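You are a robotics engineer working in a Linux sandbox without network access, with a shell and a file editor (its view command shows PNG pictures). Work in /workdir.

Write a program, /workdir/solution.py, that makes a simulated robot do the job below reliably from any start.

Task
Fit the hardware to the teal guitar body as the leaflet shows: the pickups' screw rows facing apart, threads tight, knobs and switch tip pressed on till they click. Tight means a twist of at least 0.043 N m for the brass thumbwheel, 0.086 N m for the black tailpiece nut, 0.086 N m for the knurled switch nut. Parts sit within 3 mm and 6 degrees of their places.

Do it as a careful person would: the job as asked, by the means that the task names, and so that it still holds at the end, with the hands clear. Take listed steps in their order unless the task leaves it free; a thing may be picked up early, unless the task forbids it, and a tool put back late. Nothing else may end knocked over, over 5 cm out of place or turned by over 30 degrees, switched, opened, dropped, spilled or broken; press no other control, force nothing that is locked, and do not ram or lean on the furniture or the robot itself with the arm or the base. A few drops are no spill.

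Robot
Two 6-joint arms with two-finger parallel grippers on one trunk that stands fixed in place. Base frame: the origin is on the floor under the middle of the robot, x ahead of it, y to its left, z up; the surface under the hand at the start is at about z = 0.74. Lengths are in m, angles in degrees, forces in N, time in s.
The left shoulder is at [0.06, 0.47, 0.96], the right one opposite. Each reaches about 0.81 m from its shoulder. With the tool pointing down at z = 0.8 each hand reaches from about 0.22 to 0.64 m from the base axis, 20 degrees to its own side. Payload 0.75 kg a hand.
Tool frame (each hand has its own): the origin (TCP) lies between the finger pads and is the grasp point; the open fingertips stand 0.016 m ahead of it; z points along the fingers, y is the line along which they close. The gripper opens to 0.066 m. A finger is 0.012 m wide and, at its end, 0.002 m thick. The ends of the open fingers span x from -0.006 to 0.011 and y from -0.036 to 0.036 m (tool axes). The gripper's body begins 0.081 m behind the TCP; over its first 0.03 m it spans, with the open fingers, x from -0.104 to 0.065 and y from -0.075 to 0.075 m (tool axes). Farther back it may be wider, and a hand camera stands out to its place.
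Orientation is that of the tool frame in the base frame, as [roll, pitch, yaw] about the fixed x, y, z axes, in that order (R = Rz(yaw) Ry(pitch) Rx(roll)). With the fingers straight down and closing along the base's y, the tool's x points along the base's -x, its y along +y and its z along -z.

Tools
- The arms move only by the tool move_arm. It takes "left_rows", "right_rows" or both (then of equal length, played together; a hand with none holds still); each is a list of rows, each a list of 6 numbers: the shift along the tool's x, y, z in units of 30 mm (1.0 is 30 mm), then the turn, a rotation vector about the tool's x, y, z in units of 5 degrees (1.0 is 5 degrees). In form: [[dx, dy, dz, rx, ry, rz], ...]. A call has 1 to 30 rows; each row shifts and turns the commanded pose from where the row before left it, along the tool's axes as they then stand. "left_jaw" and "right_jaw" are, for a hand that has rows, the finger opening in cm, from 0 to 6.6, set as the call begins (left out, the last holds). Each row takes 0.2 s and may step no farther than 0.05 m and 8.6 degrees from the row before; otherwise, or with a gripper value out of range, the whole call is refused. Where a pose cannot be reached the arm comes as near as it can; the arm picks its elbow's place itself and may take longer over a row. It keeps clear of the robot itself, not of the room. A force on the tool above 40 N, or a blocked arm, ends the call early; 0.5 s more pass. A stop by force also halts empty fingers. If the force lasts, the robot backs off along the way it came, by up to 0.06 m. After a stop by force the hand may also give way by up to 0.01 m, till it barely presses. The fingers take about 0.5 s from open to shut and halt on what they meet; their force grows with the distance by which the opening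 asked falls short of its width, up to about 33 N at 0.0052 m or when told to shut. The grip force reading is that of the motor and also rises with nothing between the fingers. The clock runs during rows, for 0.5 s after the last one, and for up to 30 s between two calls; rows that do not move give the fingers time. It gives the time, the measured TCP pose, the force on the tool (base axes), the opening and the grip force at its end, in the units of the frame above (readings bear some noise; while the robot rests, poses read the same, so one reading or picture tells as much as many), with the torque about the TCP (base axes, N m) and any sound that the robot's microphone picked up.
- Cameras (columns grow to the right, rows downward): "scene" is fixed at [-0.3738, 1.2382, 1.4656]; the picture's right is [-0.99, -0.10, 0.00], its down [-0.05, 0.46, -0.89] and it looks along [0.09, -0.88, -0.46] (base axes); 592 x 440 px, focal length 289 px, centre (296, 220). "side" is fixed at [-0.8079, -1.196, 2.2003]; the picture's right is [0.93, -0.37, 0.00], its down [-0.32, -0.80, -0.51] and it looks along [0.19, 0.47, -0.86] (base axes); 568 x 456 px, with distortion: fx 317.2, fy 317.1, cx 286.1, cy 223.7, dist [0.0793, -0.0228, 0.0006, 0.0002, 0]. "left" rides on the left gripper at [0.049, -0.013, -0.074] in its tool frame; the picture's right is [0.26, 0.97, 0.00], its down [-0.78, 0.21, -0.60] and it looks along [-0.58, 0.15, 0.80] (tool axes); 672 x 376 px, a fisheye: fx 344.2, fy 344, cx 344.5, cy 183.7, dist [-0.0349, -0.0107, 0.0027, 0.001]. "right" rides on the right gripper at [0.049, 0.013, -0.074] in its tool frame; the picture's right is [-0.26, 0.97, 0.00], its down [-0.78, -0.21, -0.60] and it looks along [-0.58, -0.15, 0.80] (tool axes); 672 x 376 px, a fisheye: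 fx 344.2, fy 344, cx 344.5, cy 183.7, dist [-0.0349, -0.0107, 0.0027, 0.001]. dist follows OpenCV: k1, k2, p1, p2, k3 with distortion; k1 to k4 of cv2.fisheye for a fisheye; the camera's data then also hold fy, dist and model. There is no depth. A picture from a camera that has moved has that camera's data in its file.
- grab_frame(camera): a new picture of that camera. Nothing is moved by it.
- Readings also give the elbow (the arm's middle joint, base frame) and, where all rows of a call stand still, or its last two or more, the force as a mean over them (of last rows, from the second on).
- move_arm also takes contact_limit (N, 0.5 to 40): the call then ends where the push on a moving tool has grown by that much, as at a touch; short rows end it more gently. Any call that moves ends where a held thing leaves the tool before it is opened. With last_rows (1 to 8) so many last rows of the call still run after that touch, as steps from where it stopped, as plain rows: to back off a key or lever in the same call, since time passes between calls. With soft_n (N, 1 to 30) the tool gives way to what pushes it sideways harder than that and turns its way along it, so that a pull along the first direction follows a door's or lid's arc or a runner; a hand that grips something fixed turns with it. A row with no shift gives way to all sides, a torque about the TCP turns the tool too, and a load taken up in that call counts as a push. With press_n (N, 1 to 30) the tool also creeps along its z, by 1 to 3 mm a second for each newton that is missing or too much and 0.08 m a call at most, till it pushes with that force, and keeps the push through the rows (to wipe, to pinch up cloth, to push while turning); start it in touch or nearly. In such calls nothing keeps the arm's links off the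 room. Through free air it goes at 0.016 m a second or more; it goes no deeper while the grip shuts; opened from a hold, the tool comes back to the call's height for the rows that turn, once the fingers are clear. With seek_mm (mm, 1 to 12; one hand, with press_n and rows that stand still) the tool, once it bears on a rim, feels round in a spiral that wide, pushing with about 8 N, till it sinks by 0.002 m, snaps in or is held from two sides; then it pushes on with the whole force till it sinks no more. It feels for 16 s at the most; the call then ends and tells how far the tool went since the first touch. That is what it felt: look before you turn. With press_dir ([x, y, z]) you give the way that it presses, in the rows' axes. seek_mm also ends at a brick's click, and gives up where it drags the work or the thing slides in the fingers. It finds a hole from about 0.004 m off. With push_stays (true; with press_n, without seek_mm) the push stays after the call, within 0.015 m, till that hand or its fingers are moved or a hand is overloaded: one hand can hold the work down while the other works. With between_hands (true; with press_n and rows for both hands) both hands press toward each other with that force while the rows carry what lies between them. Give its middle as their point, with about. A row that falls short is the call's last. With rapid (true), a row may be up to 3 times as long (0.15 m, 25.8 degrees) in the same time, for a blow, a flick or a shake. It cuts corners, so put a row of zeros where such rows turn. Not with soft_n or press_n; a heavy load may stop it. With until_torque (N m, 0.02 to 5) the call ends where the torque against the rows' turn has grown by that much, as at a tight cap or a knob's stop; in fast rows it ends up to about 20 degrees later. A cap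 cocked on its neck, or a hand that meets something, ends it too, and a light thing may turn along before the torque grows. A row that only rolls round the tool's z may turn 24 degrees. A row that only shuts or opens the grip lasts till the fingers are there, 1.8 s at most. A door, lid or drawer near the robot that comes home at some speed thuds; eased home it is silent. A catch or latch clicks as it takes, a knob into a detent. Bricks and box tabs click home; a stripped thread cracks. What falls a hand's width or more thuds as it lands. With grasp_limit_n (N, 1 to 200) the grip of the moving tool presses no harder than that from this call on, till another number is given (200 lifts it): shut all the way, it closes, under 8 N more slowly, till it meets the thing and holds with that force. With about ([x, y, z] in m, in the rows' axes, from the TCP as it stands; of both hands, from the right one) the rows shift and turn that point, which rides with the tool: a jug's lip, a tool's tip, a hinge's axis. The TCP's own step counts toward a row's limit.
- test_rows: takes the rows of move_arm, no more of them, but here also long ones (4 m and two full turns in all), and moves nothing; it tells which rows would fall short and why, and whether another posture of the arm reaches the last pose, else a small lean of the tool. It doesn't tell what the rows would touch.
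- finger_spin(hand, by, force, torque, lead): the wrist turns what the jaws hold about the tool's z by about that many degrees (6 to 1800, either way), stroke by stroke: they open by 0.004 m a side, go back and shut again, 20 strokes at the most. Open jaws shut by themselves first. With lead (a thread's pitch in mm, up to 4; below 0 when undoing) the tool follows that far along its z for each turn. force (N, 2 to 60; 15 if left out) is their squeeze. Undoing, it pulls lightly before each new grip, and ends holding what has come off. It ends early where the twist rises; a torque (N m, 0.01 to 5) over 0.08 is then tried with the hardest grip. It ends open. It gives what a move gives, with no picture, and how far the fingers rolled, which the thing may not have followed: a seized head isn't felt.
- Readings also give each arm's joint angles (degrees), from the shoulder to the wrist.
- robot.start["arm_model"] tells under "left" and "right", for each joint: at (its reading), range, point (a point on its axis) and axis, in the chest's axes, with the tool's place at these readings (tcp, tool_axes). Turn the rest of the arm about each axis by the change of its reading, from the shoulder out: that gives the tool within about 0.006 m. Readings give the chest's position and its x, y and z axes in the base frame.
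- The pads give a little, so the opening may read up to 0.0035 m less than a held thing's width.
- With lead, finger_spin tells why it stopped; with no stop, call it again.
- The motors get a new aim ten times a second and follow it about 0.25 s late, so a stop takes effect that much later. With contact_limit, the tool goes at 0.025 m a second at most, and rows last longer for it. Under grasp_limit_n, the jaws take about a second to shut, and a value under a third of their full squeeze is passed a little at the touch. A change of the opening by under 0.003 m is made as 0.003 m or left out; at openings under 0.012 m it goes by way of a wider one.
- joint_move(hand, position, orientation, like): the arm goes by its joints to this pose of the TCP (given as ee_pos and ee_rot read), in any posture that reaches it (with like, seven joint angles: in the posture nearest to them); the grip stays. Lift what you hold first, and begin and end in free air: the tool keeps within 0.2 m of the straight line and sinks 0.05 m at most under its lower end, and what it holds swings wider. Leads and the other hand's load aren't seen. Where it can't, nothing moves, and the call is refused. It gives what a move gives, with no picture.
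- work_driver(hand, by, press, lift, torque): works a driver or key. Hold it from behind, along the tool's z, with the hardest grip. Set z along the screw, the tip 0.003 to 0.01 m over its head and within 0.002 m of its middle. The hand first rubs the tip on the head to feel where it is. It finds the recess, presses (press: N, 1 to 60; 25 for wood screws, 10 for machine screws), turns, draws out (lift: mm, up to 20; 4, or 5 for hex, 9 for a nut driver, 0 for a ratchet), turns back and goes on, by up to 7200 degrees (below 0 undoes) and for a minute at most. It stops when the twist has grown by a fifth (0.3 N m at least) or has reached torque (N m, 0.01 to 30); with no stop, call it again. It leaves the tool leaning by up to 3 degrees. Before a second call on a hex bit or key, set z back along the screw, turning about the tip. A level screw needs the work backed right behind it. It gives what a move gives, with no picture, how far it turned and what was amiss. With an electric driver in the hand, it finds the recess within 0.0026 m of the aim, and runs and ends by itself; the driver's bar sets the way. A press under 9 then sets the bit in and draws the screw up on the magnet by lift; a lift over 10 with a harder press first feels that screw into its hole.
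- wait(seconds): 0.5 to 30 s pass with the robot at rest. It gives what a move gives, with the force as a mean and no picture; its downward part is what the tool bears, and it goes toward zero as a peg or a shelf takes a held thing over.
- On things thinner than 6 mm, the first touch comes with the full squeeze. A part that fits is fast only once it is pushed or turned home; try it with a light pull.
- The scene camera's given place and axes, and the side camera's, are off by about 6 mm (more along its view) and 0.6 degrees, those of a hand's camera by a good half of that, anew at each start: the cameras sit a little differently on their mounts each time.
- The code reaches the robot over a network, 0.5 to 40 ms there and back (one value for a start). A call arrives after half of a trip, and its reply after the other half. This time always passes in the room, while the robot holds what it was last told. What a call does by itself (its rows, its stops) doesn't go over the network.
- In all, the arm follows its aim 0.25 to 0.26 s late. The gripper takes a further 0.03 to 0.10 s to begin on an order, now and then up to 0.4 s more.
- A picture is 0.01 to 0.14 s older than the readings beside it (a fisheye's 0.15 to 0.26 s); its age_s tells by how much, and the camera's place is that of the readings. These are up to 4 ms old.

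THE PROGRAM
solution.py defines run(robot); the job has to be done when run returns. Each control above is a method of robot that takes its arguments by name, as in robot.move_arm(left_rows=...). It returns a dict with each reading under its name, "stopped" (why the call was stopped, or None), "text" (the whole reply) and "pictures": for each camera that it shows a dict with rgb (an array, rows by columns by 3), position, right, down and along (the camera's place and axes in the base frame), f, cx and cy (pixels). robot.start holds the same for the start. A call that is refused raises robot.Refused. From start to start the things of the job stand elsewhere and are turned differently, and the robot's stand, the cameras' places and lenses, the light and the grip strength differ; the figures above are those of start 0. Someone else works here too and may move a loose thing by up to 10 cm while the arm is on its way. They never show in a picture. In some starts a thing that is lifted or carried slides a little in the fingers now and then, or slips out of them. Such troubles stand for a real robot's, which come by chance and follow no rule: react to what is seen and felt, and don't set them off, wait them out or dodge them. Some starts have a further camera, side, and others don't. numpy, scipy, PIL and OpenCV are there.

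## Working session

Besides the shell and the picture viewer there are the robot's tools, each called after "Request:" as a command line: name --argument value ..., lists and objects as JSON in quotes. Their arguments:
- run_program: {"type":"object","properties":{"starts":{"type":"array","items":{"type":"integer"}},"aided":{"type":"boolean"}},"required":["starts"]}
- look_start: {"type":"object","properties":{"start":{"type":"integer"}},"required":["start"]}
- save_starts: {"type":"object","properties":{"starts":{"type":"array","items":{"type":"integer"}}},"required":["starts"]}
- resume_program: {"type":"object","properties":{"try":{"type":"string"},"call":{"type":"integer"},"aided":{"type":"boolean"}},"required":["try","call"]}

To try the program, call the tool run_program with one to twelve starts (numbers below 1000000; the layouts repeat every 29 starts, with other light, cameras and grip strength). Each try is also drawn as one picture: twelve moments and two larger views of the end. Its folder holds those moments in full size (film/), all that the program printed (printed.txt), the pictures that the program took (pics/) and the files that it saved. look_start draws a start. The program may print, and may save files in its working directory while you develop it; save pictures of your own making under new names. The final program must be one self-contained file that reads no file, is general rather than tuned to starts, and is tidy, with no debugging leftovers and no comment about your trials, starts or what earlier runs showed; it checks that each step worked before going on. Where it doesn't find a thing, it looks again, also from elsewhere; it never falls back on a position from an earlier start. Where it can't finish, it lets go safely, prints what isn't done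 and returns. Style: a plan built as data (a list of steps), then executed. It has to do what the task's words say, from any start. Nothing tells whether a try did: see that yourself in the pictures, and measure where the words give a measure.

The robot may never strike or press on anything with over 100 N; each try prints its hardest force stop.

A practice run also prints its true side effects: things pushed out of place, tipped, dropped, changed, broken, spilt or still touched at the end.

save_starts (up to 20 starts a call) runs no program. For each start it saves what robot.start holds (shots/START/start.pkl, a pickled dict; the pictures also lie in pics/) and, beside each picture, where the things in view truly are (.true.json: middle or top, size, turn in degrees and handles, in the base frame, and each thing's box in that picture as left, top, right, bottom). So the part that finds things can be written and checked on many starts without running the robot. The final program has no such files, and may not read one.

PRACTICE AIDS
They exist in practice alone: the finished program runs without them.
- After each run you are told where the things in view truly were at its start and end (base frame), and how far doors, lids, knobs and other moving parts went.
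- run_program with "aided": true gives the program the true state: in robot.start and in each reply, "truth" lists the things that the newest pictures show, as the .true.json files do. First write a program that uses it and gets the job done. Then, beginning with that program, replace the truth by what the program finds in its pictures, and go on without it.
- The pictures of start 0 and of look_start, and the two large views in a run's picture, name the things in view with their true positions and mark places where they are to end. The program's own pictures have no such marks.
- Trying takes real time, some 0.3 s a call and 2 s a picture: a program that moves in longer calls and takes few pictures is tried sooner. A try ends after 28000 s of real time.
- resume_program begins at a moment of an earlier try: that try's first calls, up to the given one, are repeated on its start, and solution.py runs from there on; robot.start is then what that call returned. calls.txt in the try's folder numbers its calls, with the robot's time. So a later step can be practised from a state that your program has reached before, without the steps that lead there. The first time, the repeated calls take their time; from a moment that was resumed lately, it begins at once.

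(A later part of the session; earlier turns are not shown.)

```bash
cd /workdir; cat dev/src/g_plan.py dev/src/h_shop.py
```

```text
# ---------------------------------------------------------------- choosing grasps

PAD = np.array([(x, 0, FINGERTIP - back) for back in np.arange(0, 12.1, 0.5) for x in np.linspace(-1.4 - 0.37 * back, 8.3 + 0.21 * back, 12)])
FIXTURES = [*((at, 5, 22) for at in POSTS), *((at, 7, 18) for at in STUDS), *((at, 11, 15) for at in STANDOFFS), (SWITCH, 13, 23)]


def hand_points(gap):
    """Points on the fingers and under the gripper's body that must stay clear."""
    fingers = [(x, side * (gap / 2 + y), FINGERTIP - back) for back in (0, 4, 9, 16, 26, 40) for side in (-1, 1)
               for x in np.linspace(-1.4 - 0.37 * back, 8.3 + 0.21 * back, 3) for y in (0, 2 + 0.43 * back)]
    return np.array(fingers + [(x, y, -72) for x in (-104, -60, 0, 35, 70) for y in (-60, -30, 0, 30, 60)])


class Relief:
    """The height of everything known on the table, cell by cell."""
    PITCH, CORNER, CELLS = 1.5, np.array([0, -800]), (700, 1070)

    def __init__(self, body, things):
        self.heights = np.full(self.CELLS, TABLE, np.float32)
        self.paint(apply(body, prism(BODY_OUTLINE, 0, 0)[:len(BODY_OUTLINE)]), TOP, convex=False)
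        for index, mark in enumerate(LANDMARKS):
            self.paint(apply(body, mark[:, :3]), TOP - (0.01 if index < len(NARROW_OPENINGS) else 0.1))
        level = self.heights.copy()
        self.paint(apply(body, prism(ARM_REST, 0, 0)), TOP - 0.1)
        self.heights = np.minimum(self.heights, level)
        solids = [apply(body @ at, lathe((width, height))) for at, width, height in FIXTURES]
        solids += [solid for thing in things for solid in thing.solids]
        for solid in sorted(solids, key=lambda corners: corners[:, 2].max()):
            self.paint(solid, solid[:, 2].max())
        self.flat = [ndimage.distance_transform_edt(abs(self.heights - TOP) < dip) * self.PITCH for dip in (0.005, 0.05)]

    def paint(self, corners, height, convex=True):
        cells = np.round((corners[:, 1::-1] - self.CORNER[::-1]) / self.PITCH * 8).astype(np.int32)
        cv2.fillPoly(self.heights, [cv2.convexHull(cells) if convex else cells], float(height), shift=3)

    def cells(self, points):
        cells = np.clip(np.round((points[..., :2] - self.CORNER) / self.PITCH).astype(int), 0, np.array(self.CELLS) - 1)
        return cells[..., 0], cells[..., 1]

    def clearance(self, tools, gap, support=0.0):
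        """For an array of tool poses, the least height of the hand over what lies under it; it may brush a support of the given height."""
        points = hand_points(gap) @ tools[..., :3, :3].swapaxes(-1, -2) + tools[..., None, :3, 3]
        return (np.maximum(points[..., 2], support) - self.heights[self.cells(points)]).min(-1)

    def room(self, places, kind):
        """For an array of part poses, how far the part stays from anything but the body's flat top; broad parts bridge narrow openings."""
        outline = np.vstack([kind.corners * [share, share, 0] for share in (1, 0.8, 0.6, 0.4, 0.2)])
        return self.flat[int(kind.width > 35)][self.cells(outline @ places[..., :3, :3].swapaxes(-1, -2) + places[..., None, :3, 3])].min(-1)


def pinch(kind, heading, lean, hold=0.0, axial=False):
    """The tool's pose in the frame of a part that it holds in the middle of its pads, or on its axis."""
    tool = tool_pose((0, 0, 0), heading, lean)
    heights = apply(tool, PAD)[:, 2]
    rise = kind.grip - heights.min()
    x, y, _ = apply(tool, PAD[heights + rise < min(kind.height, kind.grip + 10)].mean(0) * [not axial, 1, 1])
    return shift(-x, hold - y, rise) @ tool


@functools.cache
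def grasps(kind, rough):
    """Ways to hold a part: the tool's pose before and after the fingers shut, and the cost.

    Rough ones meet the part askew, so that it squares up between the pads; they only serve to fetch it nearer.
    """
    leans = (0, 7, 14, 21, 28, 35, 42, 48) if rough or kind.upright else (0, 6, 12, 18, 23, 28, 34, 41)
    skews = np.array([-4, -3, -1.5, 0, 1.5, 3, 4]) * (10.5 if kind.width > 30 else 12) if kind.period else (0,)
    askew = itertools.product(skews, (-18, -8, 0, 8, 18)) if rough else [(0, 0)]
    ways = []
    for heading, lean, hold, (skew, roll) in itertools.product(
            (90, -90) if kind.period == 360 else (90,), sorted({*leans, *(-a for a in leans)}), kind.holds, askew):
        slope = np.sin(np.radians(abs(roll)))
        rise = max(-kind.width / 2 * slope, (kind.width / 2 + 10) * slope + min(1 - kind.grip, 0))
        square = raised(pinch(kind, heading, lean, hold), rise)
        met = shift(y=hold) @ turn(z=skew) @ shift(y=-hold) @ square @ shift(z=FINGERTIP) @ turn(x=roll) @ shift(z=-FINGERTIP)
        ways.append((met, square, ((hold - kind.holds[0]) / 20) ** 2 + abs(skew) / 8 + abs(roll) / 2 + (kind.grip == 0) * (lean / 15) ** 2))
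    return [np.array(column) for column in zip(*ways)]


def alike(kind, place, arm):
    """All poses in which a part looks the same as in this one."""
    if kind.period:
        return np.array([place @ turn(z=angle) for angle in np.arange(0, 360, kind.period)])
    start = bearing(place[:3, 3] - arm.shoulder) - bearing(place[:2, 0])
    return np.array([place @ turn(z=start + angle) for angle in range(0, 360, 15)])


def nearest_alike(kind, place, model):
    """Of the poses in which a part looks as at place, the one nearest to model."""
    angle = bearing((inverse(place) @ model)[:2, 0])
    return place @ turn(z=angle - wrap(angle, kind.period) if kind.period else angle)


def efforts(arm, relief, tools, gap, care=0):
    """The cost of each of an array of tool poses; care tells how much an easy posture and a good view matter."""
    cost = arm.effort(tools)
    able = np.isfinite(cost)
    cost[able] += np.where(relief.clearance(tools[able], gap) < -0.6, np.inf,
                           np.where(relief.clearance(tools[able], gap + 8) < -0.6, 1.5, 0))
    if care:
        sight = np.degrees(np.arccos(np.clip(-tools[..., 2, :3] @ unit(UP * 10 - arm.mount[:3, 3]), -1, 1)))
        cost = care * cost + (np.maximum(sight - 35, 0) / 16) ** 2
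    return cost


@dataclass
class Leg:
    """One pick and carry."""
    cost: float
    arm: Arm = None
    start: np.ndarray = None    # the part's pose, among those that look alike
    approach: np.ndarray = None     # the tool's pose in the part's frame before the fingers shut
    grasp: np.ndarray = None        # and after
    ends: np.ndarray = None     # poses at which it may be put
    extras: np.ndarray = None   # what each of them costs later on
    end: int = 0                # the best of them
    last: bool = True


def best_leg(arms, relief, kind, start, ends_for, extras=0.0, care=0, rough=False):
    """The cheapest way to take a part from start to one of the poses that ends_for(arm) lists."""
    approaches, holds, costs = grasps(kind, rough)
    best = Leg(np.inf)
    for arm in arms:
        starts, ends = alike(kind, start, arm), ends_for(arm)
        first = efforts(arm, relief, starts[:, None] @ approaches, kind.width + 8 + 4 * rough) + costs
        good = np.argsort(first.min(0))[:80]
        good = good[np.isfinite(first.min(0)[good])]
        if len(good) and len(ends):
            later = np.repeat(extras, len(ends) // np.size(extras))
            total = first.min(0)[good] + efforts(arm, relief, ends[:, None] @ holds[good], kind.width + 5, care) + later[:, None]
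            end, hold = np.unravel_index(total.argmin(), total.shape)
            if total.min() < best.cost:
                way = good[hold]
                best = Leg(total.min(), arm, starts[first[:, way].argmin()], approaches[way], holds[way], ends, later, end)
    return best


def spare_places(relief, body, kind, vacant):
    """Poses where a part can be put down for a while: on the free, flat part of the body's top, or on vacant spots of the table."""
    turns = range(0, int(kind.period), 30) if kind.period else (0,)
    places = np.array([body @ shift(x, y) @ turn(z=angle) for x in range(-180, 181, 9) for y in range(-140, 101, 9) for angle in turns])
    room = relief.room(places, kind)
    chosen = []
    for index in np.argsort(-np.minimum(room, 25) + 0.02 * places[:, 0, 3], kind="stable"):
        place = places[index]
        if room[index] < 7 or len(chosen) > 60:
            break
        if all(apart(place, other) > (45 if kind.period else 25) or place[:3, 0] @ other[:3, 0] < 0.99 for other in chosen):
            chosen.append(place)
    return chosen + [shift(*point) @ turn(z=angle) for point in vacant for angle in turns]


def route(arms, relief, body, thing, goal, care, vacant):
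    """The next leg on a part's way to a goal: straight there, or to a spare place where it is taken anew."""
    kind = thing.kind
    if kind.upright:
        standing, frame = kind.upright
        places = spare_places(relief, body, standing, vacant)
        onward = np.array([best_leg(arms, relief, standing, place, lambda arm: alike(standing, goal, arm), care=care).cost for place in places])
        places = [places[index] for index in np.argsort(onward)[:6]]
        options = dict(ends_for=lambda arm: np.vstack([alike(standing, place, arm) for place in places]) @ inverse(frame),
                       extras=np.sort(onward)[:6])
    else:
        options = dict(ends_for=lambda arm: alike(kind, goal, arm), care=care)
    direct = best_leg(arms, relief, kind, thing.pose, **options)
    if direct.cost < (16 if kind.upright else 5):
        return direct
    stops = spare_places(relief, body, kind, vacant)
    at_stops = functools.cache(lambda arm: np.array([place for stop in stops for place in alike(kind, stop, arm)]))
    extras = np.array([best_leg(arms, relief, kind, stop, **options).cost for stop in stops]) + (8 if thing.aboard else 3)
    for hops, rough in ((1, False), (2, False), (1, True)):
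        if hops > 1:
            extras = np.minimum(extras, [best_leg(arms, relief, kind, stop, at_stops, extras).cost + 8 for stop in stops])
        detour = best_leg(arms, relief, kind, thing.pose, at_stops, extras, rough=rough)
        detour.last = False
        if np.isfinite(min(direct.cost, detour.cost)):
            return min(direct, detour, key=lambda leg: leg.cost)
    raise Trouble(f"no arm can bring the {kind.name} to its place")


# ---------------------------------------------------------------- the workshop

SIGHT = unit(np.array([-0.36, 0.0, 0.93]))    # in the tool's axes: the camera's clearest line of sight


def vantage(arm, point, distance, heading=0.0, lean=-8, roll=0.0):
    """A pose from which the arm's camera sees a point, leaning and standing back as far as its reach demands."""
    toward = bearing(np.array(point) - arm.shoulder)
    for extra, back in itertools.product(range(0, 41, 2), (0, 15, 30)):
        tool = shift(*point) @ turn(z=toward) @ turn(x=roll) @ turn(z=-toward) @ tool_pose((0, 0, 0), toward + heading, lean + extra, toward)
        sight = turn(y=-back * extra / 60)[:3, :3] @ SIGHT
        tool = tool @ shift(*-(arm.mount[:3, 3] + distance * sight))
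        tool = raised(tool, max(CRUISE + FINGERTIP - tool[2, 3], 0))
        if np.isfinite(arm.effort(tool)):
            return tool
    return None


class Workshop:
    """What is known about the bench, and the ways to look at it."""

    def __init__(self, robot):
        self.robot = robot
        self.arms = [Arm(robot, name) for name in ("left", "right")]
        self.busy = self.arms[0]
        self.body = None
        self.things = []
        self.spots = []     # where on the table parts lay at first

    def look(self, arm):
        picture = Picture(arm, self.robot.grab_frame(camera=arm.name)["pictures"][arm.name])
        keep(picture)  # dev
        return picture

    def take_turn(self, arm):
        """Gets the other arm out of the way."""
        self.arms[1 - self.arms.index(arm)].park()
        self.busy = arm

    def calibrate(self):
        """Looks at the guitar body from many postures, which tells where it lies and how each arm is out of true."""
        body, sightings = shift(450, 20, TOP) @ turn(z=-90), []
        for arm in self.arms:
            self.take_turn(arm)
            arm.travel(vantage(arm, (400, -330 * arm.side, TABLE), 230), jaw=OPEN, rest=1)
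            first = self.look(arm)
            red, green, blue = first.rgb.transpose(2, 0, 1) + 1
            wood = (red > 70) & (abs(blue / red - 0.57) < 0.1) & (abs(green / red - 0.78) < 0.07)
            arm.tint = WOOD / np.median(first.rgb[wood], axis=0)
            near, far = ((-70, -35), (40, 0)) if arm.side < 0 else ((55, -25), (-50, 0))
            views = [(near, 230, 0, 0, 0), (near, 160, 70, 0, 0), (near, 160, -70, 0, 0), (near, 160, 140 * arm.side, 0, 0),
                     (near, 170, 0, 0, 25), (near, 170, 0, 0, -25), (far, 160, 20, 25, 0), ((-60 * -arm.side - 20, -90), 160, -20 * arm.side, -12, 0)]
            pictures, known = [], len(sightings)
            for spot, *view in views:
                tool = vantage(arm, apply(body, [*spot, 0]), *view)
                if tool is None:
                    continue
                arm.move(tool, step=35, rest=1)
                picture = self.look(arm)
                pictures.append(picture)
                if len(pictures) == 1:
                    measure_mount(arm, [first, picture])
                    picture.place()
                guess = body
                if not sightings:
                    guess = match_body(picture, body, 150, range(-24, 25, 3), (-12, 0, 12))
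                elif len(sightings) < known + 3:
                    guess = match_body(picture, body, 36, range(-6, 7, 3), (-10, 0, 10))
                sighting = sight_body(picture, guess)
                if sighting:
                    sightings.append(sighting)
                    body, errors = calibrate(sightings, body)
                log(arm.name, sighting is not None, offset(tool, arm.tool), arm.reply['t'])  # dev
            if len(sightings) < known + 4:
                raise Hopeless(f"the {arm.name} camera did not find the guitar body")
        log(body[:2, 3], bearing(body[:2, 0]), errors, *[np.r_[a.zero, a.base] for a in self.arms], [a.tint for a in self.arms])  # dev
        self.body = body

    def survey(self, arm, spots, distance=230, aside=0):
        """Pictures of some spots on the table."""
        self.take_turn(arm)
        pictures = []
        for x, y in spots:
            tool = vantage(arm, (x, y, TABLE), distance, aside - 0.7 * bearing(np.array([x, y]) - arm.shoulder[:2]))
            if tool is not None:
                arm.travel(tool, jaw=OPEN, rest=1)
                pictures.append(self.look(arm))
        return pictures

    def survey_bench(self, aside=0):
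        x, y = self.body[:2, 3]
        left = [(x - 190, y + 70), (310, y + 210), (300, y + 340), (450, y + 320), (590, y + 320), (710, y + 310), (650, y + 190)]
        right = [(x - 190, y - 90), (300, y - 280), (310, y - 460), (460, y - 460), (610, y - 460), (710, y - 420),
                 (710, y - 300), (650, y - 190), (580, y - 310), (450, y - 310)]
        return self.survey(self.arms[1], right, aside=aside) + self.survey(self.arms[0], left, aside=aside)

    def relief(self, without=None):
        return Relief(self.body, [thing for thing in self.things if thing is not without and thing.held is None])

    def search(self, pictures, kind, level):
        """Parts of a kind, other than the known ones, that the pictures show on the table or on the body: (merit, thing)."""
        relief = self.relief()
        screens = [solid for thing in self.things if thing.kind is LEAFLET for solid in thing.solids]
        centre, half = self.body[:2, 3], (180, 220)
        if level == TABLE:
            centre, half = (500, self.body[1, 3] - 60), (320, 520)
            screens.append(apply(self.body, prism(BODY_OUTLINE, -40, 0)))
        views = [(picture, picture.screened(screens)) for picture in pictures]

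        def free(spots):
            return (abs(relief.heights[relief.cells(spots)] - level) < 1) & (abs(spots[..., 1] - self.body[1, 3] + 70) < 505)

        found = []
        for score, place in likely_places(views, kind, np.r_[centre, level + (RAILS if kind is GUARD and level == TABLE else 0)], half, free):
            fitted = fit_lying(best_view(views, kind, place), kind, place)
            if free(fitted.pose[:2, 3]):
                thing = Thing(kind, raised(fitted.pose, max(place[2, 3] - fitted.pose[2, 3], 0)), level == TOP)
                found.append((score * fitted.quality, thing))
        return found

    def spot(self, pictures, kind, levels=(TABLE,)):
        """The likeliest parts of a kind that are not yet known, however they lie: (merit, thing), best first."""
        found = [entry for attitude in ATTITUDES.get(kind, (kind,)) for level in levels for entry in self.search(pictures, attitude, level)]
        log('  spot', kind.name, *['%.2f%s' % (m, 'L' * bool(t.kind.upright) + 'B' * t.aboard) for m, t in sorted(found, key=lambda entry: -entry[0])[:6]])  # dev
        return sorted(found, key=lambda entry: -entry[0])

    def take_stock(self, kinds):
        """Surveys the bench for a part for each entry of kinds, the largest first."""
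        pictures = self.survey_bench()
        views = [(picture, picture.screened([apply(self.body, prism(BODY_OUTLINE, -40, 0))])) for picture in pictures]
        places = likely_places(views, LEAFLET, np.array([700, self.body[1, 3], TABLE]), (90, 220), angles=np.arange(-10, 10.1, 1))
        self.things.append(Thing(LEAFLET, places[0][1] if places else self.body @ shift(0, 185, TABLE - TOP) @ turn(z=90)))
        for kind in sorted(dict.fromkeys(kinds), key=lambda kind: (kind is KNOB, -kind.radius)):
            self.things += [thing for merit, thing in self.spot(pictures, kind)[:kinds.count(kind)] if merit > 0.3]
        self.spots = [thing.pose[:3, 3] * [1, 1, 0] + TABLE * UP for thing in self.things[1:] if thing.kind.height > 4]

    def vacant(self, thing):
        """The spots on the table that are now free for a small part."""
        others = np.vstack([solid for other in self.things if other is not thing for solid in other.solids])
        return [spot for spot in self.spots if thing.kind.radius < 20 and np.hypot(*(others - spot)[:, :2].T).min() > 40]

    def nearer_arm(self, point):
        return min(self.arms, key=lambda arm: np.linalg.norm(point - arm.shoulder))

    def look_at(self, point):
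        """A picture from above of a point and what is around it."""
        pictures = self.survey(self.nearer_arm(point), [point[:2]], 230 + np.clip(point[2] - TABLE, 0, 47))
        for picture in pictures:
            self.locate_body(picture, point)
        return pictures

    def find(self, kind, likely=()):
        """Looks for one more part of a kind: around some likely points, over the body, and then all over the bench from several sides."""
        corners = apply(self.body, [(-110, -60, 0), (-110, 60, 0), (90, -60, 0), (90, 60, 0)])
        rounds = [lambda point=point: self.look_at(point) for point in likely]
        rounds += [lambda: [picture for point in corners for picture in self.look_at(point)]]
        rounds += [lambda aside=aside: self.survey_bench(aside) for aside in (0, 50, -50)]
        pictures = []
        for index, look in enumerate(rounds):
            pictures = pictures * (index <= len(likely) + 1) + look()
            for merit, thing in self.spot(pictures, kind, (TABLE, TOP))[:1]:
                if merit > (0.45 if index <= len(likely) else 0.3):
                    self.things.append(thing)
                    return thing
        raise Hopeless(f"a {kind.name} is nowhere to be seen")

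    def screens(self, level, without=None):
        """The solids of the known things that reach above a level."""
        return [solid for thing in self.things if thing is not without for solid in thing.solids if solid[:, 2].max() > level]

    def view_of(self, picture, thing):
        lowest = min(apply(thing.pose, shape[:, :3])[:, 2].max() for _, shape in thing.kind.features)
        return picture, picture.screened(self.screens(lowest + 0.5, thing))

    def locate_body(self, picture, focus, host=None):
        """Brings the body's pose up to date, most exactly at a point on it; large fitted parts are landmarks, a host the only one."""
        views = [] if host else [(picture, picture.screened(self.screens(TOP), 4), body_edges)]
        for thing in self.things:
            if thing.fitted and thing.kind in ((host,) if host else (RING, PANEL)):
                seat = inverse(self.body) @ thing.pose
                views.append((*self.view_of(picture, thing), lambda where, _, kind=thing.kind, seat=seat: kind.edges(where @ seat, picture)))
        found = fit(views, self.body, (2, 2, 0.8, 0.15, 0.15, 0.6), (10, 6, 4, 3, 2))
        if found.quality < 0.6:
            wider = fit(views, self.body, (8, 8, 0.8, 0.15, 0.15, 3), (30, 22, 14, 10, 6, 4, 3, 2))
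            found = wider if wider.matched > found.matched + 15 else found
        log('    body', offset(self.body, found.pose), found.matched, found.seen)  # dev
        if found.matched < 25 or found.quality < 0.5:
            return False
        point, level = apply(inverse(self.body), focus), turn(z=bearing(found.pose[:2, 0]))
        x, y, z = apply(found.pose, point) - apply(level, point)
        picture.arm.base[2] += TOP - z
        picture.place()
        self.move_body(shift(x, y, TOP) @ level)
        return True

    def move_body(self, body):
        for thing in self.things:
            if thing.aboard and thing.held is None:
                thing.pose = body @ inverse(self.body) @ thing.pose
        self.body = body
```

```bash
cd /workdir; cat dev/hooks.py dev/x6.py dev/go.sh dev/mk.sh dev/S.sh dev/L.sh dev/v.py dev/w.py dev/sub.py; ls runs | tail -8; ls runs/024* | head -30; free -m; nproc; df -h /workdir | tail -1
```

```text
import pickle,time,os
np.set_printoptions(precision=2,suppress=True,linewidth=200)
TRUTH={};COUNT=[0];LOG=open('log.txt','w',buffering=1);CALLS=[0];LAST=[None]
def log(*a): print(*a,file=LOG)
class Counted:
    def __init__(s,robot): s.r=robot;s.start=robot.start;s.Refused=robot.Refused;LAST[0]=robot.start
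    def __getattr__(s,n):
        def f(**k):
            CALLS[0]+=1;r=getattr(s.r,n)(**k);LAST[0]=r
            x=[l for l in r.get('text','').split('\n') if l.strip() and not l.startswith(('t:','left_','right_','chest ','left joints','right joints','stops so far'))]
            if x and n!='grab_frame':log('        #%d >>'%CALLS[0],' | '.join(x)[:260])
            for t in r.get('truth') or []:TRUTH[t['name'],tuple(t['centre'])]=t
            return r
        return f
def keep(p,tag=''):
    COUNT[0]+=1;arm=p.arm;g=LAST[0];p.n=COUNT[0]
    pickle.dump(dict(pic=g['pictures'][arm.name],truth=g.get('truth'),hand=arm.name,read={k:v for k,v in arm.reply.items() if k not in('pictures','truth')},zero=arm.zero,base=arm.base,mount=arm.mount,tint=arm.tint),open(f'{COUNT[0]:03d}{arm.name[0]}.pkl','wb'))
def state(a):
    r=a.reply;x=''
    return 't%.0f #%d gap %.1f ff %.0f F %s %s'%(r['t'],CALLS[0],a.gap,r[a.name+'_finger_force'],np.round(r[a.name+'_contact_force']),' '.join(x).replace('\n','; ')[:200])
def note(tag,p,kind,T,f,axes=None):
    e=offset(T,f.pose)
    if axes is not None:R=axes[:3,:3].T@T[:3,:3];e=np.r_[R@e[:3],R@e[3:]]
    log('    %s p%d'%(tag,p.n),kind.name,e.round(1),'%d/%d'%(f.matched,f.seen))
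    pickle.dump((kind.name+('L' if kind.upright else ''),f.pose,p.arm.base.copy()),open(f'{p.n:03d}_{tag[:3]}.fit','wb'))
def truth_of(shop,word):
    T=LAST[0].get('truth') or [];b=[t for t in T if 'body' in t['name']]
    B=shift(b[0]['centre'][0]*1000,b[0]['centre'][1]*1000,TOP)@turn(z=b[0]['yaw']) if b else shop.body
    return [(apply(inverse(B),np.array(t['centre'])*1000).round().tolist(),[round(z*1000-TOP) for z in t['foot_top_z']],t['yaw'],t['tilt']) for t in T if t['name'].endswith(word) and t['centre'][2]>.77]
KINDS_={k.name+('L' if k.upright else ''):k for k in globals().copy().values() if isinstance(k,Kind)}
def save(shop,name):
    pickle.dump(dict(spots=shop.spots,body=shop.body,calls=CALLS[0],count=COUNT[0],arms=[{k:getattr(a,k) for k in('zero','base','mount','tint','aim','sense')} for a in shop.arms],
        things=[(t.kind.name+('L' if t.kind.upright else ''),t.pose,t.aboard,t.started,t.clicked,t.fitted,t.held,t.source) for t in shop.things]),open(f'state_{name}.pk','wb'));log('== saved',name,'call',CALLS[0])
def restore(shop,f):
    d=pickle.load(open(f,'rb'));shop.body=d['body'];shop.spots=d.get('spots',[]);CALLS[0]=d['calls'];COUNT[0]=d['count']
    for a,v in zip(shop.arms,d['arms']):a.__dict__.update(v)
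    shop.things=[Thing(KINDS_[n],*r) for n,*r in d['things']]
import traceback
def run(robot):
    s=Fitter(Counted(robot));n=int(os.getcwd().split('start')[-1])
    todo=TODO.get(n,range(len(PLAN)))
    if RESUME:restore(s,'/workdir/runs/'+RESUME);s.arms[0].anchor();s.arms[1].anchor();log('== saved stock')
    else:s.calibrate();s.take_stock([x.kind for x in PLAN]);save(s,'stock')
    fails=[]
    for i in todo:
        st=PLAN[i];log('STEP',i,st.title,'t%.0f'%LAST[0].get('t',0))
        try:
            s.carry_out(st)
        except Exception as e:
            log('FAILED',i,e if isinstance(e,(Trouble,Hopeless)) else traceback.format_exc());fails.append(i)
            try:s.free_hand()
            except Exception:pass
            for t in s.things:t.held=None
            if len(fails)>2:break
        log('  truth',truth_of(s,st.kind.name.split()[-1]));save(s,i)
    for a in s.arms:a.park()
    log('END fails',fails,'t%.0f'%LAST[0].get('t',0))
#!/bin/bash
# go.sh TODO-dict [resume-file]
cd /workdir; echo "TODO=$1;RESUME='$2'" > /tmp/cfg.py; dev/mk.sh dev/hooks.py /tmp/cfg.py dev/x6.py
#!/bin/bash
cd /workdir; cat dev/src/*.py "$@" > solution.py; python3 -c "import ast;ast.parse(open('solution.py').read())"
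#!/bin/bash
# S.sh run step [drop-pattern]
awk -v s="$2" '/^STEP/{on=($2==s)} on' /workdir/runs/$1/log.txt | sed -E 's/(left|right) joints allow[^]]*\]( \| )?//;s/stops so far[^|]*(\| )?//' | grep -v '>> *$' | grep -v "${3:-      steer}" | sed 's/  */ /g;s/\[ /[/g;s/ \]/]/g;s/; the commanded.*//' | cut -c1-170
#!/bin/bash
# L.sh run [pattern-to-drop]
sed -n '/saved stock/,$p' /workdir/runs/$1/log.txt | sed -E 's/(left|right) joints allow[^]]*\]( \| )?//;s/stops so far[^|]*(\| )?//' | grep -v '>> *$' | grep -v "${2:-      steer}" | sed 's/  */ /g;s/\[ /[/g;s/ \]/]/g;s/; the commanded.*//' | cut -c1-170
from lib import *
import os
KINDS_={k.name+('L' if k.upright else ''):k for k in globals().copy().values() if isinstance(k,Kind)}
# v.py cols scale run n n n ; scale>=2 crops around the fitted thing
ims=[];names=[];sc=float(sys.argv[2])
for a in sys.argv[3:]:
    if not a.isdigit():run='runs/'+a;continue
    f=glob.glob('%s/%03d[lr].pkl'%(run,int(a)))[0];p=getpic(f);E=None;X=apply(p.tool,[0,0,12])
    for g in glob.glob('%s/%03d_*.fit'%(run,int(a))):
        n,T,p.arm.base=load(g);p.place();E=np.vstack([e for l,e in KINDS_[n].edges(T,p)])[::2];X=apply(T,[0,0,KINDS_[n].height/2])
    if sc>=1.5:im=crop(p,X,int(180/sc),sc,E)
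    else:im=dots(p,E,im=p.d['pic']['rgb'].copy()) if E is not None else p.d['pic']['rgb'].copy()
    ims.append(im);names.append(run[5:]+'/'+a)
mont(ims,'pics/a.png',int(sys.argv[1]),sc if sc<1.5 else 1,names)
from lib import *
# w.py cols scale half run n n ... : crop around the fingertips, with fits
KINDS_={k.name+('L' if k.upright else ''):k for k in globals().copy().values() if isinstance(k,Kind)}
ims=[];names=[];sc=float(sys.argv[2]);half=int(sys.argv[3])
for a in sys.argv[4:]:
    if not a.isdigit():run='runs/'+a;continue
    p=getpic(glob.glob('%s/%03d[lr].pkl'%(run,int(a)))[0]);E=None
    for g in glob.glob('%s/%03d_*.fit'%(run,int(a))):
        n,T,p.arm.base=load(g);p.place();E=np.vstack([e for l,e in KINDS_[n].edges(T,p)])[::2]
    ims.append(crop(p,apply(p.tool,[5,0,22]),half,sc,E,0.7));names.append(run[14:]+'/'+a)
mont(ims,'pics/a.png',int(sys.argv[1]),1,names)
def sub(f,a,b,n=1):
    f=f if '/' in f else '/workdir/dev/src/'+[x for x in __import__('os').listdir('/workdir/dev/src') if x.startswith(f+'_')][0]
    s=open(f).read();assert (s.count(a)==1 if n==1 else s.count(a)>=1),(f,s.count(a),a);open(f,'w').write(s.replace(a,b))
024_start29
024_start32
024_start34
024_start36
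024_start43
024_start47
024_start48
024_start55
runs/024_start29:
001l.pkl
002l.pkl
003l.pkl
004l.pkl
005l.pkl
006l.pkl
007l.pkl
008l.pkl
009l.pkl
010r.pkl
011r.pkl
012r.pkl
013r.pkl
014r.pkl
015r.pkl
016r.pkl
017r.pkl
018r.pkl
019r.pkl
020r.pkl
021r.pkl
022r.pkl
023r.pkl
024r.pkl
025r.pkl
026r.pkl
027r.pkl
028r.pkl
029l.pkl
               total        used        free      shared  buff/cache   available
Mem:            3984         368        3562          13         303        3616
Swap:              0           0           0
2
/dev/vda        252G  6.3G   75G   8% /
```

```bash
cd /workdir; for s in 29 32 34 36 43 47 48 55; do echo "== $s"; grep -E "^(STEP|FAILED|TROUBLE|END)" runs/024_start$s/log.txt | awk '/^STEP/{printf "[%s]", $2; next}{print ""; print substr($0,1,110)}' | tr '\n' ' ' | sed 's/ gap [^[]*\[[^]]*\]//g' | fold -w 220; echo; done
```

```text
== 29
[0][1] TROUBLE the pickup is not where it was t199 #110  [2][3] TROUBLE the left arm was stopped on its way: stopped in row 12 (left hand): the held thing left the tool; the  [4][5][6][7][8] TROUBLE the tailpiece nut is 
not in the fingers t871 #477   TROUBLE the tailpiece nut would not go into its place t977 #527   TROUBLE the tailpiece nut would not go into its place t1086 #584   TROUBLE the tailpiece nut is not in the fingers t1205 #6
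47   TROUBLE the tailpiece nut is not where it was t1225 #658   TROUBLE the tailpiece nut is not where it was t1232 #663   TROUBLE the tailpiece nut is not where it was t1238 #668   FAILED 8 the tailpiece nut could not b
e fitted [9] TROUBLE the tailpiece nut is not where it was t1242 #672   TROUBLE the tailpiece nut is not where it was t1249 #677   TROUBLE the tailpiece nut is not where it was t1255 #682   TROUBLE the tailpiece nut is n
ot where it was t1262 #687   TROUBLE the tailpiece nut is not where it was t1269 #692   TROUBLE the tailpiece nut is not where it was t1275 #697   TROUBLE the tailpiece nut is not where it was t1281 #702   FAILED 9 the t
ailpiece nut could not be fitted [10][11][12][13][14] TROUBLE the knob lies badly in the fingers t1526 #867  [15][16][17][18][19] TROUBLE the fingers did not get around the switch tip t1887 #1066   TROUBLE the switch tip
 is not in the fingers t2011 #1104   TROUBLE the switch tip is not in the fingers t2089 #1130   TROUBLE the switch tip is not in the fingers t2194 #1157   TROUBLE the fingers did not get around the switch tip t2256 #1174
   TROUBLE the fingers did not get around the switch tip t2297 #1188   TROUBLE the switch tip is not in the fingers t2388 #1216   FAILED 19 the switch tip could not be fitted  END fails [8, 9, 19] t2400 
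== 32
[0][1][2][3][4][5][6][7][8] TROUBLE the fingers did not get around the tailpiece nut t965 #558   TROUBLE the left arm was stopped on its way: stopped in row 4 (left hand): the held thing left the tool; the c  TROUBLE the
 left arm was stopped on its way: stopped in row 5 (left hand): the held thing left the tool; the c [9] TROUBLE the tailpiece nut is not where it was t1261 #778   TROUBLE the tailpiece nut is not where it was t1360 #863 
  TROUBLE the tailpiece nut is not where it was t1456 #948   TROUBLE the tailpiece nut is not where it was t1552 #1033   TROUBLE the tailpiece nut is not where it was t1648 #1118   TROUBLE the tailpiece nut is not where 
it was t1745 #1203   TROUBLE the tailpiece nut is not where it was t1844 #1288   FAILED 9 the tailpiece nut could not be fitted [10][11][12] TROUBLE the knob did not click t2016 #1402  [13][14][15][16] TROUBLE the finger
s did not get around the pickguard t2307 #1605  [17][18] TROUBLE the fingers did not get around the switch nut t2455 #1710   TROUBLE the switch nut is not where it was t2470 #1718   TROUBLE the switch nut is not in the f
ingers t2496 #1733   TROUBLE the right arm was stopped on its way: stopped in row 9 (right hand): the held thing left the tool; the  TROUBLE the switch nut is not where it was t2545 #1760   TROUBLE the switch nut is not 
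in the fingers t2569 #1780   TROUBLE the switch nut is not where it was t2583 #1789   FAILED 18 the switch nut could not be fitted [19] TROUBLE the switch tip did not click t2715 #1857   TROUBLE the switch tip did not cl
ick t2856 #1937   TROUBLE the switch tip did not click t2885 #1960   TROUBLE the switch tip did not click t2910 #1979   TROUBLE the switch tip did not click t2937 #1999   TROUBLE the switch tip did not click t2961 #2018 
  TROUBLE the switch tip did not click t2988 #2039   FAILED 19 the switch tip could not be fitted  END fails [9, 18, 19] t2994 
== 34
[0][1][2][3][4][5][6][7][8][9][10][11] TROUBLE the control panel is not where it was t1354 #719  [12] TROUBLE the knob is not where it was t1408 #749   TROUBLE the knob is not where it was t1418 #755   TROUBLE the knob i
s not where it was t1484 #807   TROUBLE the knob is not where it was t1551 #859   TROUBLE the knob is not where it was t1618 #911   TROUBLE the knob is not where it was t1687 #963   TROUBLE the knob is not where it was t
1792 #1050   FAILED 12 the knob could not be fitted [13][14][15][16][17][18][19] END fails [12] t2316 
== 36
[0][1] TROUBLE the pickup does not sit in its place t234 #125  [2] TROUBLE the pickup ring is not in the fingers t300 #164  [3][4] TROUBLE the fingers did not get around the thumbwheel t495 #278   TROUBLE the thumbwheel 
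is not in the fingers t516 #290  [5][6][7][8] TROUBLE the tailpiece nut is not in the fingers t957 #514   TROUBLE the tailpiece nut is not in the fingers t1023 #552   TROUBLE the fingers did not get around the tailpiece 
nut t1180 #671   TROUBLE the left arm was stopped on its way: stopped in row 5 (left hand): the held thing left the tool; the c  TROUBLE the left arm was stopped on its way: stopped in row 5 (left hand): the held thing l
eft the tool; the c  TROUBLE the left arm was stopped on its way: stopped in row 5 (left hand): the held thing left the tool; the c  TROUBLE the left arm was stopped on its way: stopped in row 5 (left hand): the held thi
ng left the tool; the c  FAILED 8 the tailpiece nut could not be fitted [9] TROUBLE the tailpiece nut is not where it was t1270 #741   FAILED 9 Traceback (most recent call last): [10] TROUBLE the left arm was stopped on 
its way: refused: row 12 steps farther than a row can; nothing moved t1364  TROUBLE the left arm was stopped on its way: refused: row 12 steps farther than a row can; nothing moved t1367  TROUBLE the left arm was stopped
 on its way: refused: row 12 steps farther than a row can; nothing moved t1370  TROUBLE the left arm was stopped on its way: refused: row 12 steps farther than a row can; nothing moved t1374  TROUBLE the left arm was sto
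pped on its way: refused: row 13 steps farther than a row can; nothing moved t1377  TROUBLE the left arm was stopped on its way: refused: row 13 steps farther than a row can; nothing moved t1381  TROUBLE the left arm was
 stopped on its way: refused: row 13 steps farther than a row can; nothing moved t1384  FAILED 10 the output jack could not be fitted 
== 43
[0][1] TROUBLE the fingers did not get around the pickup t204 #108  [2][3][4][5][6][7][8] TROUBLE the fingers did not get around the tailpiece nut t868 #476  [9] TROUBLE the tailpiece nut is not in the fingers t1446 #823
  [10][11][12] TROUBLE the knob is not where it was t1628 #940  [13] TROUBLE the knob is not where it was t1709 #994  [14][15][16][17][18][19] TROUBLE the switch tip would not go into its place t2252 #1321   END fails []
 t2389 
== 47
[0][1][2][3][4][5][6] TROUBLE the fingers did not get around the bridge t737 #389   TROUBLE the bridge does not sit in its place t799 #425   FAILED 6 a bridge is nowhere to be seen [7][8][9] TROUBLE the tailpiece nut is 
not where it was t1421 #871   TROUBLE the tailpiece nut is not where it was t1517 #956   TROUBLE the tailpiece nut is not where it was t1616 #1041   TROUBLE the tailpiece nut is not where it was t1713 #1126   TROUBLE the
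 tailpiece nut is not where it was t1812 #1211   TROUBLE the tailpiece nut is not where it was t1911 #1296   TROUBLE the tailpiece nut is not where it was t2012 #1381   FAILED 9 the tailpiece nut could not be fitted [10]
[11][12][13][14] TROUBLE the knob is not where it was t2252 #1547  [15] TROUBLE the knob is not where it was t2309 #1587   TROUBLE the left arm was stopped on its way: stopped in row 8 (left hand): the held thing left th
e tool; the c  TROUBLE the knob is not in the fingers t2368 #1627   TROUBLE the knob is not in the fingers t2385 #1640   TROUBLE the knob is not in the fingers t2401 #1651   TROUBLE the knob is not in the fingers t2417 #
1663   TROUBLE the fingers did not get around the knob t2431 #1673   FAILED 15 the knob could not be fitted  END fails [6, 9, 15] t2438 
== 48
[0][1][2][3][4] TROUBLE the thumbwheel is not in the fingers t532 #314  [5][6][7][8] TROUBLE the fingers did not get around the tailpiece nut t994 #593  [9] TROUBLE the fingers did not get around the tailpiece nut t1393 
#879   TROUBLE the left arm was stopped on its way: stopped in row 5 (left hand): the held thing left the tool; the c  TROUBLE the fingers did not get around the tailpiece nut t1482 #939   TROUBLE the left arm was stoppe
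d on its way: stopped in row 5 (left hand): the held thing left the tool; the c  TROUBLE the fingers did not get around the tailpiece nut t1552 #987   TROUBLE the left arm was stopped on its way: stopped in row 6 (left h
and): the held thing left the tool; the c  TROUBLE the left arm was stopped on its way: stopped in row 5 (left hand): the held thing left the tool; the c  FAILED 9 the tailpiece nut could not be fitted [10][11] TROUBLE t
he right arm was stopped on its way: stopped in row 6 (right hand): the held thing left the tool; the  FAILED 11 a control panel is nowhere to be seen [12] FAILED 12 Traceback (most recent call last):  END fails [9, 11, 
12] t1845 
== 55
[0][1][2][3][4][5][6][7][8] TROUBLE the fingers did not get around the tailpiece nut t863 #487   TROUBLE the left arm was stopped on its way: stopped in row 6 (left hand): the force on the tool passed its li  TROUBLE the
 left arm was stopped on its way: stopped in row 6 (left hand): the held thing left the tool; the c  TROUBLE the tailpiece nut is not where it was t1030 #621   TROUBLE the tailpiece nut is not where it was t1132 #706   T
ROUBLE the tailpiece nut is not where it was t1233 #791   TROUBLE the tailpiece nut is not where it was t1335 #876   FAILED 8 the tailpiece nut could not be fitted [9] TROUBLE the tailpiece nut is not where it was t1339 
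#880   TROUBLE the tailpiece nut is not where it was t1440 #965   TROUBLE the tailpiece nut is not where it was t1542 #1050   TROUBLE the tailpiece nut is not where it was t1641 #1135   TROUBLE the tailpiece nut is not w
here it was t1742 #1220   TROUBLE the tailpiece nut is not where it was t1843 #1305   TROUBLE the tailpiece nut is not where it was t1943 #1390   FAILED 9 the tailpiece nut could not be fitted [10][11][12][13][14][15][16
] TROUBLE no arm can bring the pickguard to its place t2343 #1659  [17] TROUBLE the switch plate is not in the fingers t2398 #1697  [18] TROUBLE the fingers did not get around the switch nut t2524 #1774   TROUBLE the fin
gers did not get around the switch nut t2553 #1796   TROUBLE the fingers did not get around the switch nut t2621 #1850   TROUBLE the switch nut is not in the fingers t2696 #1894   TROUBLE the right arm was stopped on its
 way: stopped in row 8 (right hand): the force on the tool passed its   TROUBLE the fingers did not get around the switch nut t2757 #1939   TROUBLE the right arm was stopped on its way: stopped in row 7 (right hand): the
 force on the tool passed its   FAILED 18 the switch nut could not be fitted  END fails [8, 9, 18] t2798 
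```

```bash
cd /workdir; dev/S.sh 024_start43 8 | head -70; dev/S.sh 024_start29 8 | head -50
```

```text
STEP 8 tailpiece nut 1 t0
 leg right relay cost 3.1 lean 0 t596 #424 gap 27.5 ff 0 F [11. 2. -3.] 
 inspect p77 tailpiece nut [3.2 -0.3 -0.2 0. -0. 0.] 42/49
 at [-0.59 0.11 0.21 0.08 0.11 -0.1] t807 #431 gap 33.7 ff 0 F [-6. 2. -0.] 
 shut [-0.9 -0.9 0.32 -0.1 0.11 -0.19] t809 #432 gap 16.7 ff 26 F [-0. 1. 1.] 
 in hand p78 tailpiece nut [-0.7 0.1 0.2 0. 0. -0.] 43/47
 body [0.24 1.29 0.46 0.07 -0.05 -0.27] 89 90
 in hand p79 tailpiece nut [-1.6 -0.7 3.9 -0.8 16.3 -0.1] 30/45
 put [0.23 -0.65 -1.01 0.68 -0.26 -0.11] t819 #438 gap 16.7 ff 26 F [-5. -6. -1.] 
 leg left last cost 0.1 lean 0 t800 #440 gap 65.6 ff 0 F [10. -3. -2.] 
 body [1.74 0.43 -0.48 -0.02 0.08 -0.14] 144 144
 inspect p80 tailpiece nut [-0.9 -4.3 -0.1 -0.1 0. -0.] 46/49
 at [0.14 0.09 0.27 0.04 -0.32 -0.1] t837 #450 gap 33.7 ff 0 F [7. -11. 3.] 
 shut [0.41 0.01 0.96 0.04 -0.32 -0.1] t838 #451 gap 16.7 ff 26 F [8. -14. 4.] 
 in hand p81 tailpiece nut [0.3 -0.1 0.1 0. -0. -0.] 31/49
 body [-2.21 -0.44 0.21 -0.02 -0.01 0.09] 24 29
 in hand p82 tailpiece nut [-0.2 -0.1 0.3 0. -0.1 -0.] 35/48
 over [-0.29 -0.11 10.68 -0.8 -0.04 0.04] t849 #461 gap 16.7 ff 26 F [8. -7. 3.] 
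 in [-1.05 -0.65 5.65 -0.41 0.15 0.] t851 #463 gap 17.0 ff 26 F [8. -5. 3.] 
 down [-1.05 -0.65 5.65 -0.41 0.15 0.] t851 #463 gap 17.0 ff 26 F [8. -5. 3.] 
 strokes -105 -156 lean 0
TROUBLE the fingers did not get around the tailpiece nut t868 #476 gap 27.5 ff 0 F [6. -2. 9.] 
 body [-0.28 -0.56 -0.01 0. 0. 0.04] 16 16
 body [-2.66 -0.13 1.36 -0.11 0.05 -0.05] 97 98
 relocated p84 tailpiece nut [-1.3 -2.1 6.7 2. 0.2 -0.] 60/117
 leg left last cost 0.0 lean 2 t877 #482 gap 65.6 ff 0 F [-22. 17. -1.] 
 body [0.59 -0.34 0.09 -0.01 0. 0.25] 70 71
 inspect p85 tailpiece nut [1.8 0.9 -0.4 0. 0. -0.] 37/50
 at [0.29 -0.1 0.31 0.08 0.11 0.02] t888 #490 gap 33.7 ff 0 F [-12. 9. -0.] 
 shut [-1.05 0.33 -0.72 0.08 -0.09 0.02] t890 #491 gap 16.7 ff 26 F [-13. 9. -1.] 
 in hand p86 tailpiece nut [4.5 -0.9 -3.2 0.2 4.9 -0.] 29/53
 at [-0.22 0.08 -0.64 0.09 0.81 -0.] t893 #495 gap 25.5 ff 0 F [16. -12. -6.] 
 shut [0.56 -0. -1.57 0.09 1.11 -0.01] t894 #496 gap 16.7 ff 26 F [4. -3. -1.] 
 in hand p87 tailpiece nut [-3.3 -0.4 -0.2 -0. 0. 0.] 23/47
 at [0.37 -0.55 0.42 -0.02 -0.09 0.03] t898 #500 gap 25.5 ff 0 F [-13. 10. -1.] 
 shut [-0.04 0.12 0.03 -0.02 -0.09 0.03] t900 #501 gap 16.7 ff 26 F [-8. 4. -0.] 
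 body [-0.87 0.35 -0.34 -0.01 0. -0.14] 30 31
 in hand p88 tailpiece nut [-0.8 -0.3 0.9 -0.1 -0. 0.] 33/48
 over [-0.13 -0.08 11.17 -0.82 -0.22 0.25] t907 #508 gap 16.7 ff 26 F [-14. 10. -0.] 
 in [1.24 1.19 7.15 -0.72 -0.32 0.14] t909 #510 gap 16.7 ff 26 F [13. -9. 7.] 
 down [1.15 1.25 7.03 -0.62 -0.42 0.13] t911 #512 gap 16.7 ff 26 F [13. -12. 9.] 
 strokes -105 -156 lean 0
 stroke 50 [1.14 0.51 0.92] -0.08 t928 #524 gap 17.0 ff 26 F [5. -1. 2.] 
 stroke 100 [0.84 0.8 0.03] -0.05 t931 #526 gap 16.0 ff 26 F [1. 2. -0.] 
 stroke 150 [0.36 0.7 -0.33] 0.02 t936 #529 gap 16.0 ff 26 F [-6. 8. -0.] 
 stroke 200 [-0.91 1.51 0.82] -0.07 t945 #536 gap 16.7 ff 26 F [4. -3. 10.] 
 stroke 251 [-2.44 1.53 0.48] -0.1 t954 #543 gap 16.7 ff 26 F [-4. 4. 6.] 
 stroke 302 [0.1 0.98 0.79] -0.05 t960 #547 gap 17.0 ff 26 F [-4. 2. 8.] 
 stroke 352 [0.65 0.79 -0.27] -0.05 t968 #554 gap 17.0 ff 26 F [1. 4. 0.] 
 stroke 402 [0.07 0.99 -0.94] 0.02 t973 #556 gap 16.7 ff 26 F [-2. 6. -0.] 
 stroke 451 [-1.63 1.5 -1.21] -0.1 t977 #558 gap 16.0 ff 26 F [-4. 8. 2.] 
 stroke 501 [-0.43 1.09 -1.33] -0.01 t980 #560 gap 16.0 ff 26 F [5. 0. 2.] 
 stroke 551 [-0.04 1. -1.43] -0.06 t985 #562 gap 15.6 ff 26 F [-1. 5. 0.] 
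 stroke 600 [-0.24 0.99 -1.53] -0.1 t988 #564 gap 16.0 ff 26 F [6. 1. 2.] 
 stroke 650 [0.45 1.09 -0.65] -0.01 t995 #568 gap 16.7 ff 26 F [12. -3. 2.] 
 stroke 700 [0.08 0.71 0.08] -0.08 t1000 #571 gap 16.7 ff 26 F [-9. 12. -0.] 
 stroke 750 [-0.64 1.01 -0.43] 0.01 t1004 #574 gap 16.7 ff 26 F [16. -11. -1.] 
 stroke 800 [1.16 0.83 -1.12] 0.04 t1010 #578 gap 16.7 ff 26 F [-16. 13. 1.] 
 stroke 851 [0.47 1.15 0.1] -0.06 t1015 #581 gap 16.7 ff 26 F [-1. 2. 0.] 
 stroke 901 [0.67 1.04 0.3] -0.13 t1019 #583 gap 16.7 ff 26 F [-9. 7. -0.] 
 stroke 951 [0.88 0.92 0.09] -0.07 t1025 #587 gap 16.7 ff 26 F [11. -6. 4.] 
 stroke 1000 [0.57 0.71 -1.01] -0.01 t1029 #589 gap 17.0 ff 26 F [5. -1. 0.] 
 stroke 1050 [0.07 1.02 -1.21] 0.0 t1033 #591 gap 17.0 ff 26 F [10. -4. 2.] 
 stroke 1100 [0.77 1.01 -1.12] -0.06 t1037 #593 gap 17.0 ff 26 F [0. 4. 0.] 
 stroke 1149 [0.18 1.23 -0.8] -0.03 t1041 #595 gap 17.0 ff 26 F [-1. 5. 0.] 
 stroke 1199 [-0.03 1.01 -0.91] -0.12 t1044 #597 gap 17.0 ff 26 F [4. 1. -0.] 
 stroke 1249 [-0.03 1.12 -0.91] -0.01 t1049 #599 gap 16.7 ff 26 F [-7. 8. 0.] 
 stroke 1298 [0.17 1.11 -0.61] -0.01 t1052 #601 gap 16.7 ff 26 F [-3. 5. -0.] 
 stroke 1348 [-0.23 1.22 -0.91] -0.03 t1057 #603 gap 16.7 ff 26 F [-6. 8. -0.] 
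 stroke 1398 [0.07 1.11 -0.81] -0.06 t1061 #605 gap 16.7 ff 26 F [-4. 6. 0.] 
STEP 8 tailpiece nut 1 t0
 leg right relay cost 5.2 lean 18 t595 #430 gap 27.6 ff 0 F [11. 2. -0.] 
 inspect p84 tailpiece nut [-3. -1. -1. -0. 0. 0.] 48/50
 at [-0.39 0.33 -0.35 -0.05 -0.08 0.25] t813 #436 gap 33.6 ff 0 F [-24. -4. 4.] 
 shut [-1.41 0.2 0.1 -0.04 0.02 0.27] t814 #437 gap 16.5 ff 33 F [-24. -4. 3.] 
 in hand p85 tailpiece nut [-0.3 -0.1 0.1 -0. 0. 0.] 40/49
 body [0.65 0.93 -0.06 0.05 -0.02 0.03] 101 108
 in hand p86 tailpiece nut [-0.1 -0.1 0.1 -0. 0. 0.] 35/49
 put [0.55 0.42 -0.05 -0.04 -0.03 -0.16] t823 #442 gap 16.5 ff 33 F [6. 7. 6.] 
 leg left last cost 0.0 lean 0 t805 #444 gap 66.0 ff 0 F [11. -2. -0.] 
 body [0.31 -0.09 0.57 -0.01 0.03 -0.06] 141 154
 inspect p87 tailpiece nut [0.1 -1. -0.3 -0. -0. 0.] 45/51
 at [-0.46 -0.52 0.5 -0.11 -0.73 0.07] t837 #449 gap 33.9 ff 0 F [2. -4. 5.] 
 shut [-0.3 -0.39 1.31 -0.11 -0.73 0.06] t838 #450 gap 16.8 ff 33 F [5. -7. 8.] 
 in hand p88 tailpiece nut [0.5 0. 0.1 -0. 0. 0.] 27/50
 body [-0.18 0.87 -0.37 0.02 0.01 -0.6] 43 43
 in hand p89 tailpiece nut [-0.4 -0.2 0.6 0. -0.1 0.] 32/51
 over [-0.11 -0.23 11.4 -0.07 -0.22 0.23] t848 #459 gap 16.8 ff 33 F [-14. 12. -2.] 
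 in [-0.28 1.11 7.39 0.64 -0.2 0.18] t850 #461 gap 16.8 ff 33 F [12. -9. 10.] 
 down [-0.14 1.28 7.47 0.73 -0.19 0.28] t852 #463 gap 16.8 ff 32 F [1. 0. 6.] 
 strokes -96 -156 lean 0
 stroke 60 [0.42 1.04 1.5] -0.05 t871 #477 gap 5.7 ff 33 F [4. -2. 6.] 
TROUBLE the tailpiece nut is not in the fingers t871 #477 gap 5.7 ff 33 F [4. -2. 6.] 
 body [0.02 0.67 -0. 0. 0.01 0.43] 30 30
 body [0.78 -0.85 0.18 -0.02 -0. -0.07] 74 89
 relocated p91 tailpiece nut [0.8 -3.5 -2.6 -5.4 2.3 0.] 42/114
 body [-0.8 -0.65 -0.6 0.01 0.01 0.16] 42 42
 spot tailpiece nut 0.93B 0.08 0.08 0.07B 0.07 0.07
 leg left last cost 0.6 lean 6 t888 #486 gap 66.0 ff 0 F [19. -14. 0.] 
 body [-0.36 1.75 -0.27 0.01 -0. -0.76] 35 35
 inspect p93 tailpiece nut [-2.7 0.4 0. -0. -0. -0.] 52/52
 at [0.3 0.09 0.27 0.05 0.18 -0.31] t895 #491 gap 33.9 ff 0 F [10. -8. 2.] 
 shut [0.33 0.11 2.01 0.04 -0.12 -0.33] t897 #492 gap 16.5 ff 33 F [16. -13. 4.] 
 in hand p94 tailpiece nut [-1.5 0.4 -1.4 0.1 -0. -0.] 31/48
 body [0.7 -0.68 0.09 0. 0.01 0.29] 47 47
 in hand p95 tailpiece nut [0.6 0. -1. -0. 0. -0.] 36/47
 over [-0.21 -0.28 11.35 -0.02 0.01 -0.23] t902 #497 gap 16.5 ff 33 F [4. -4. 6.] 
 in [-0.51 -0.03 9.52 0.18 0.02 -0.21] t903 #498 gap 16.5 ff 33 F [-1. 1. 8.] 
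 #500 >> the left tool went since the first touch: [-0.0009, 0.0005, -0.0003]
 seek [-0.18 -0.47 8.96 0.99 -0.16 -0.19] t921 #501 gap 16.5 ff 33 F [-5. 3. 7.] 
 down [-0.14 3.71 16.39 -0.22 -0.11 -0.19] t922 #502 gap 16.5 ff 33 F [-15. 12. 0.] 
 body [0.1 -0.05 0.04 0.01 -0. -0.11] 51 51
 in hand p97 tailpiece nut [0.1 -0.1 -0.7 -0. 0. 0.] 39/48
 over [0.2 0.39 11.09 0.05 -0.16 0.06] t928 #508 gap 16.5 ff 33 F [6. -6. -0.] 
 in [0.02 1.06 9.41 0.75 -0.14 0.1] t929 #509 gap 16.5 ff 33 F [10. -9. 11.] 
 #511 >> the left tool went since the first touch: [0.0002, 0.001, -0.0005]
 seek [-1.2 1.17 9.08 1.38 -0.45 -0.42] t947 #512 gap 16.5 ff 33 F [-12. 8. 7.] 
 down [-0.65 3.69 15.7 0.27 -0.28 -0.28] t948 #513 gap 16.5 ff 33 F [-15. 12. 0.] 
 body [0.08 -0.14 -0.38 0.01 0.04 0.13] 45 45
 in hand p99 tailpiece nut [-0.3 -0.1 -0.6 -0.1 0.1 0.] 40/46
```

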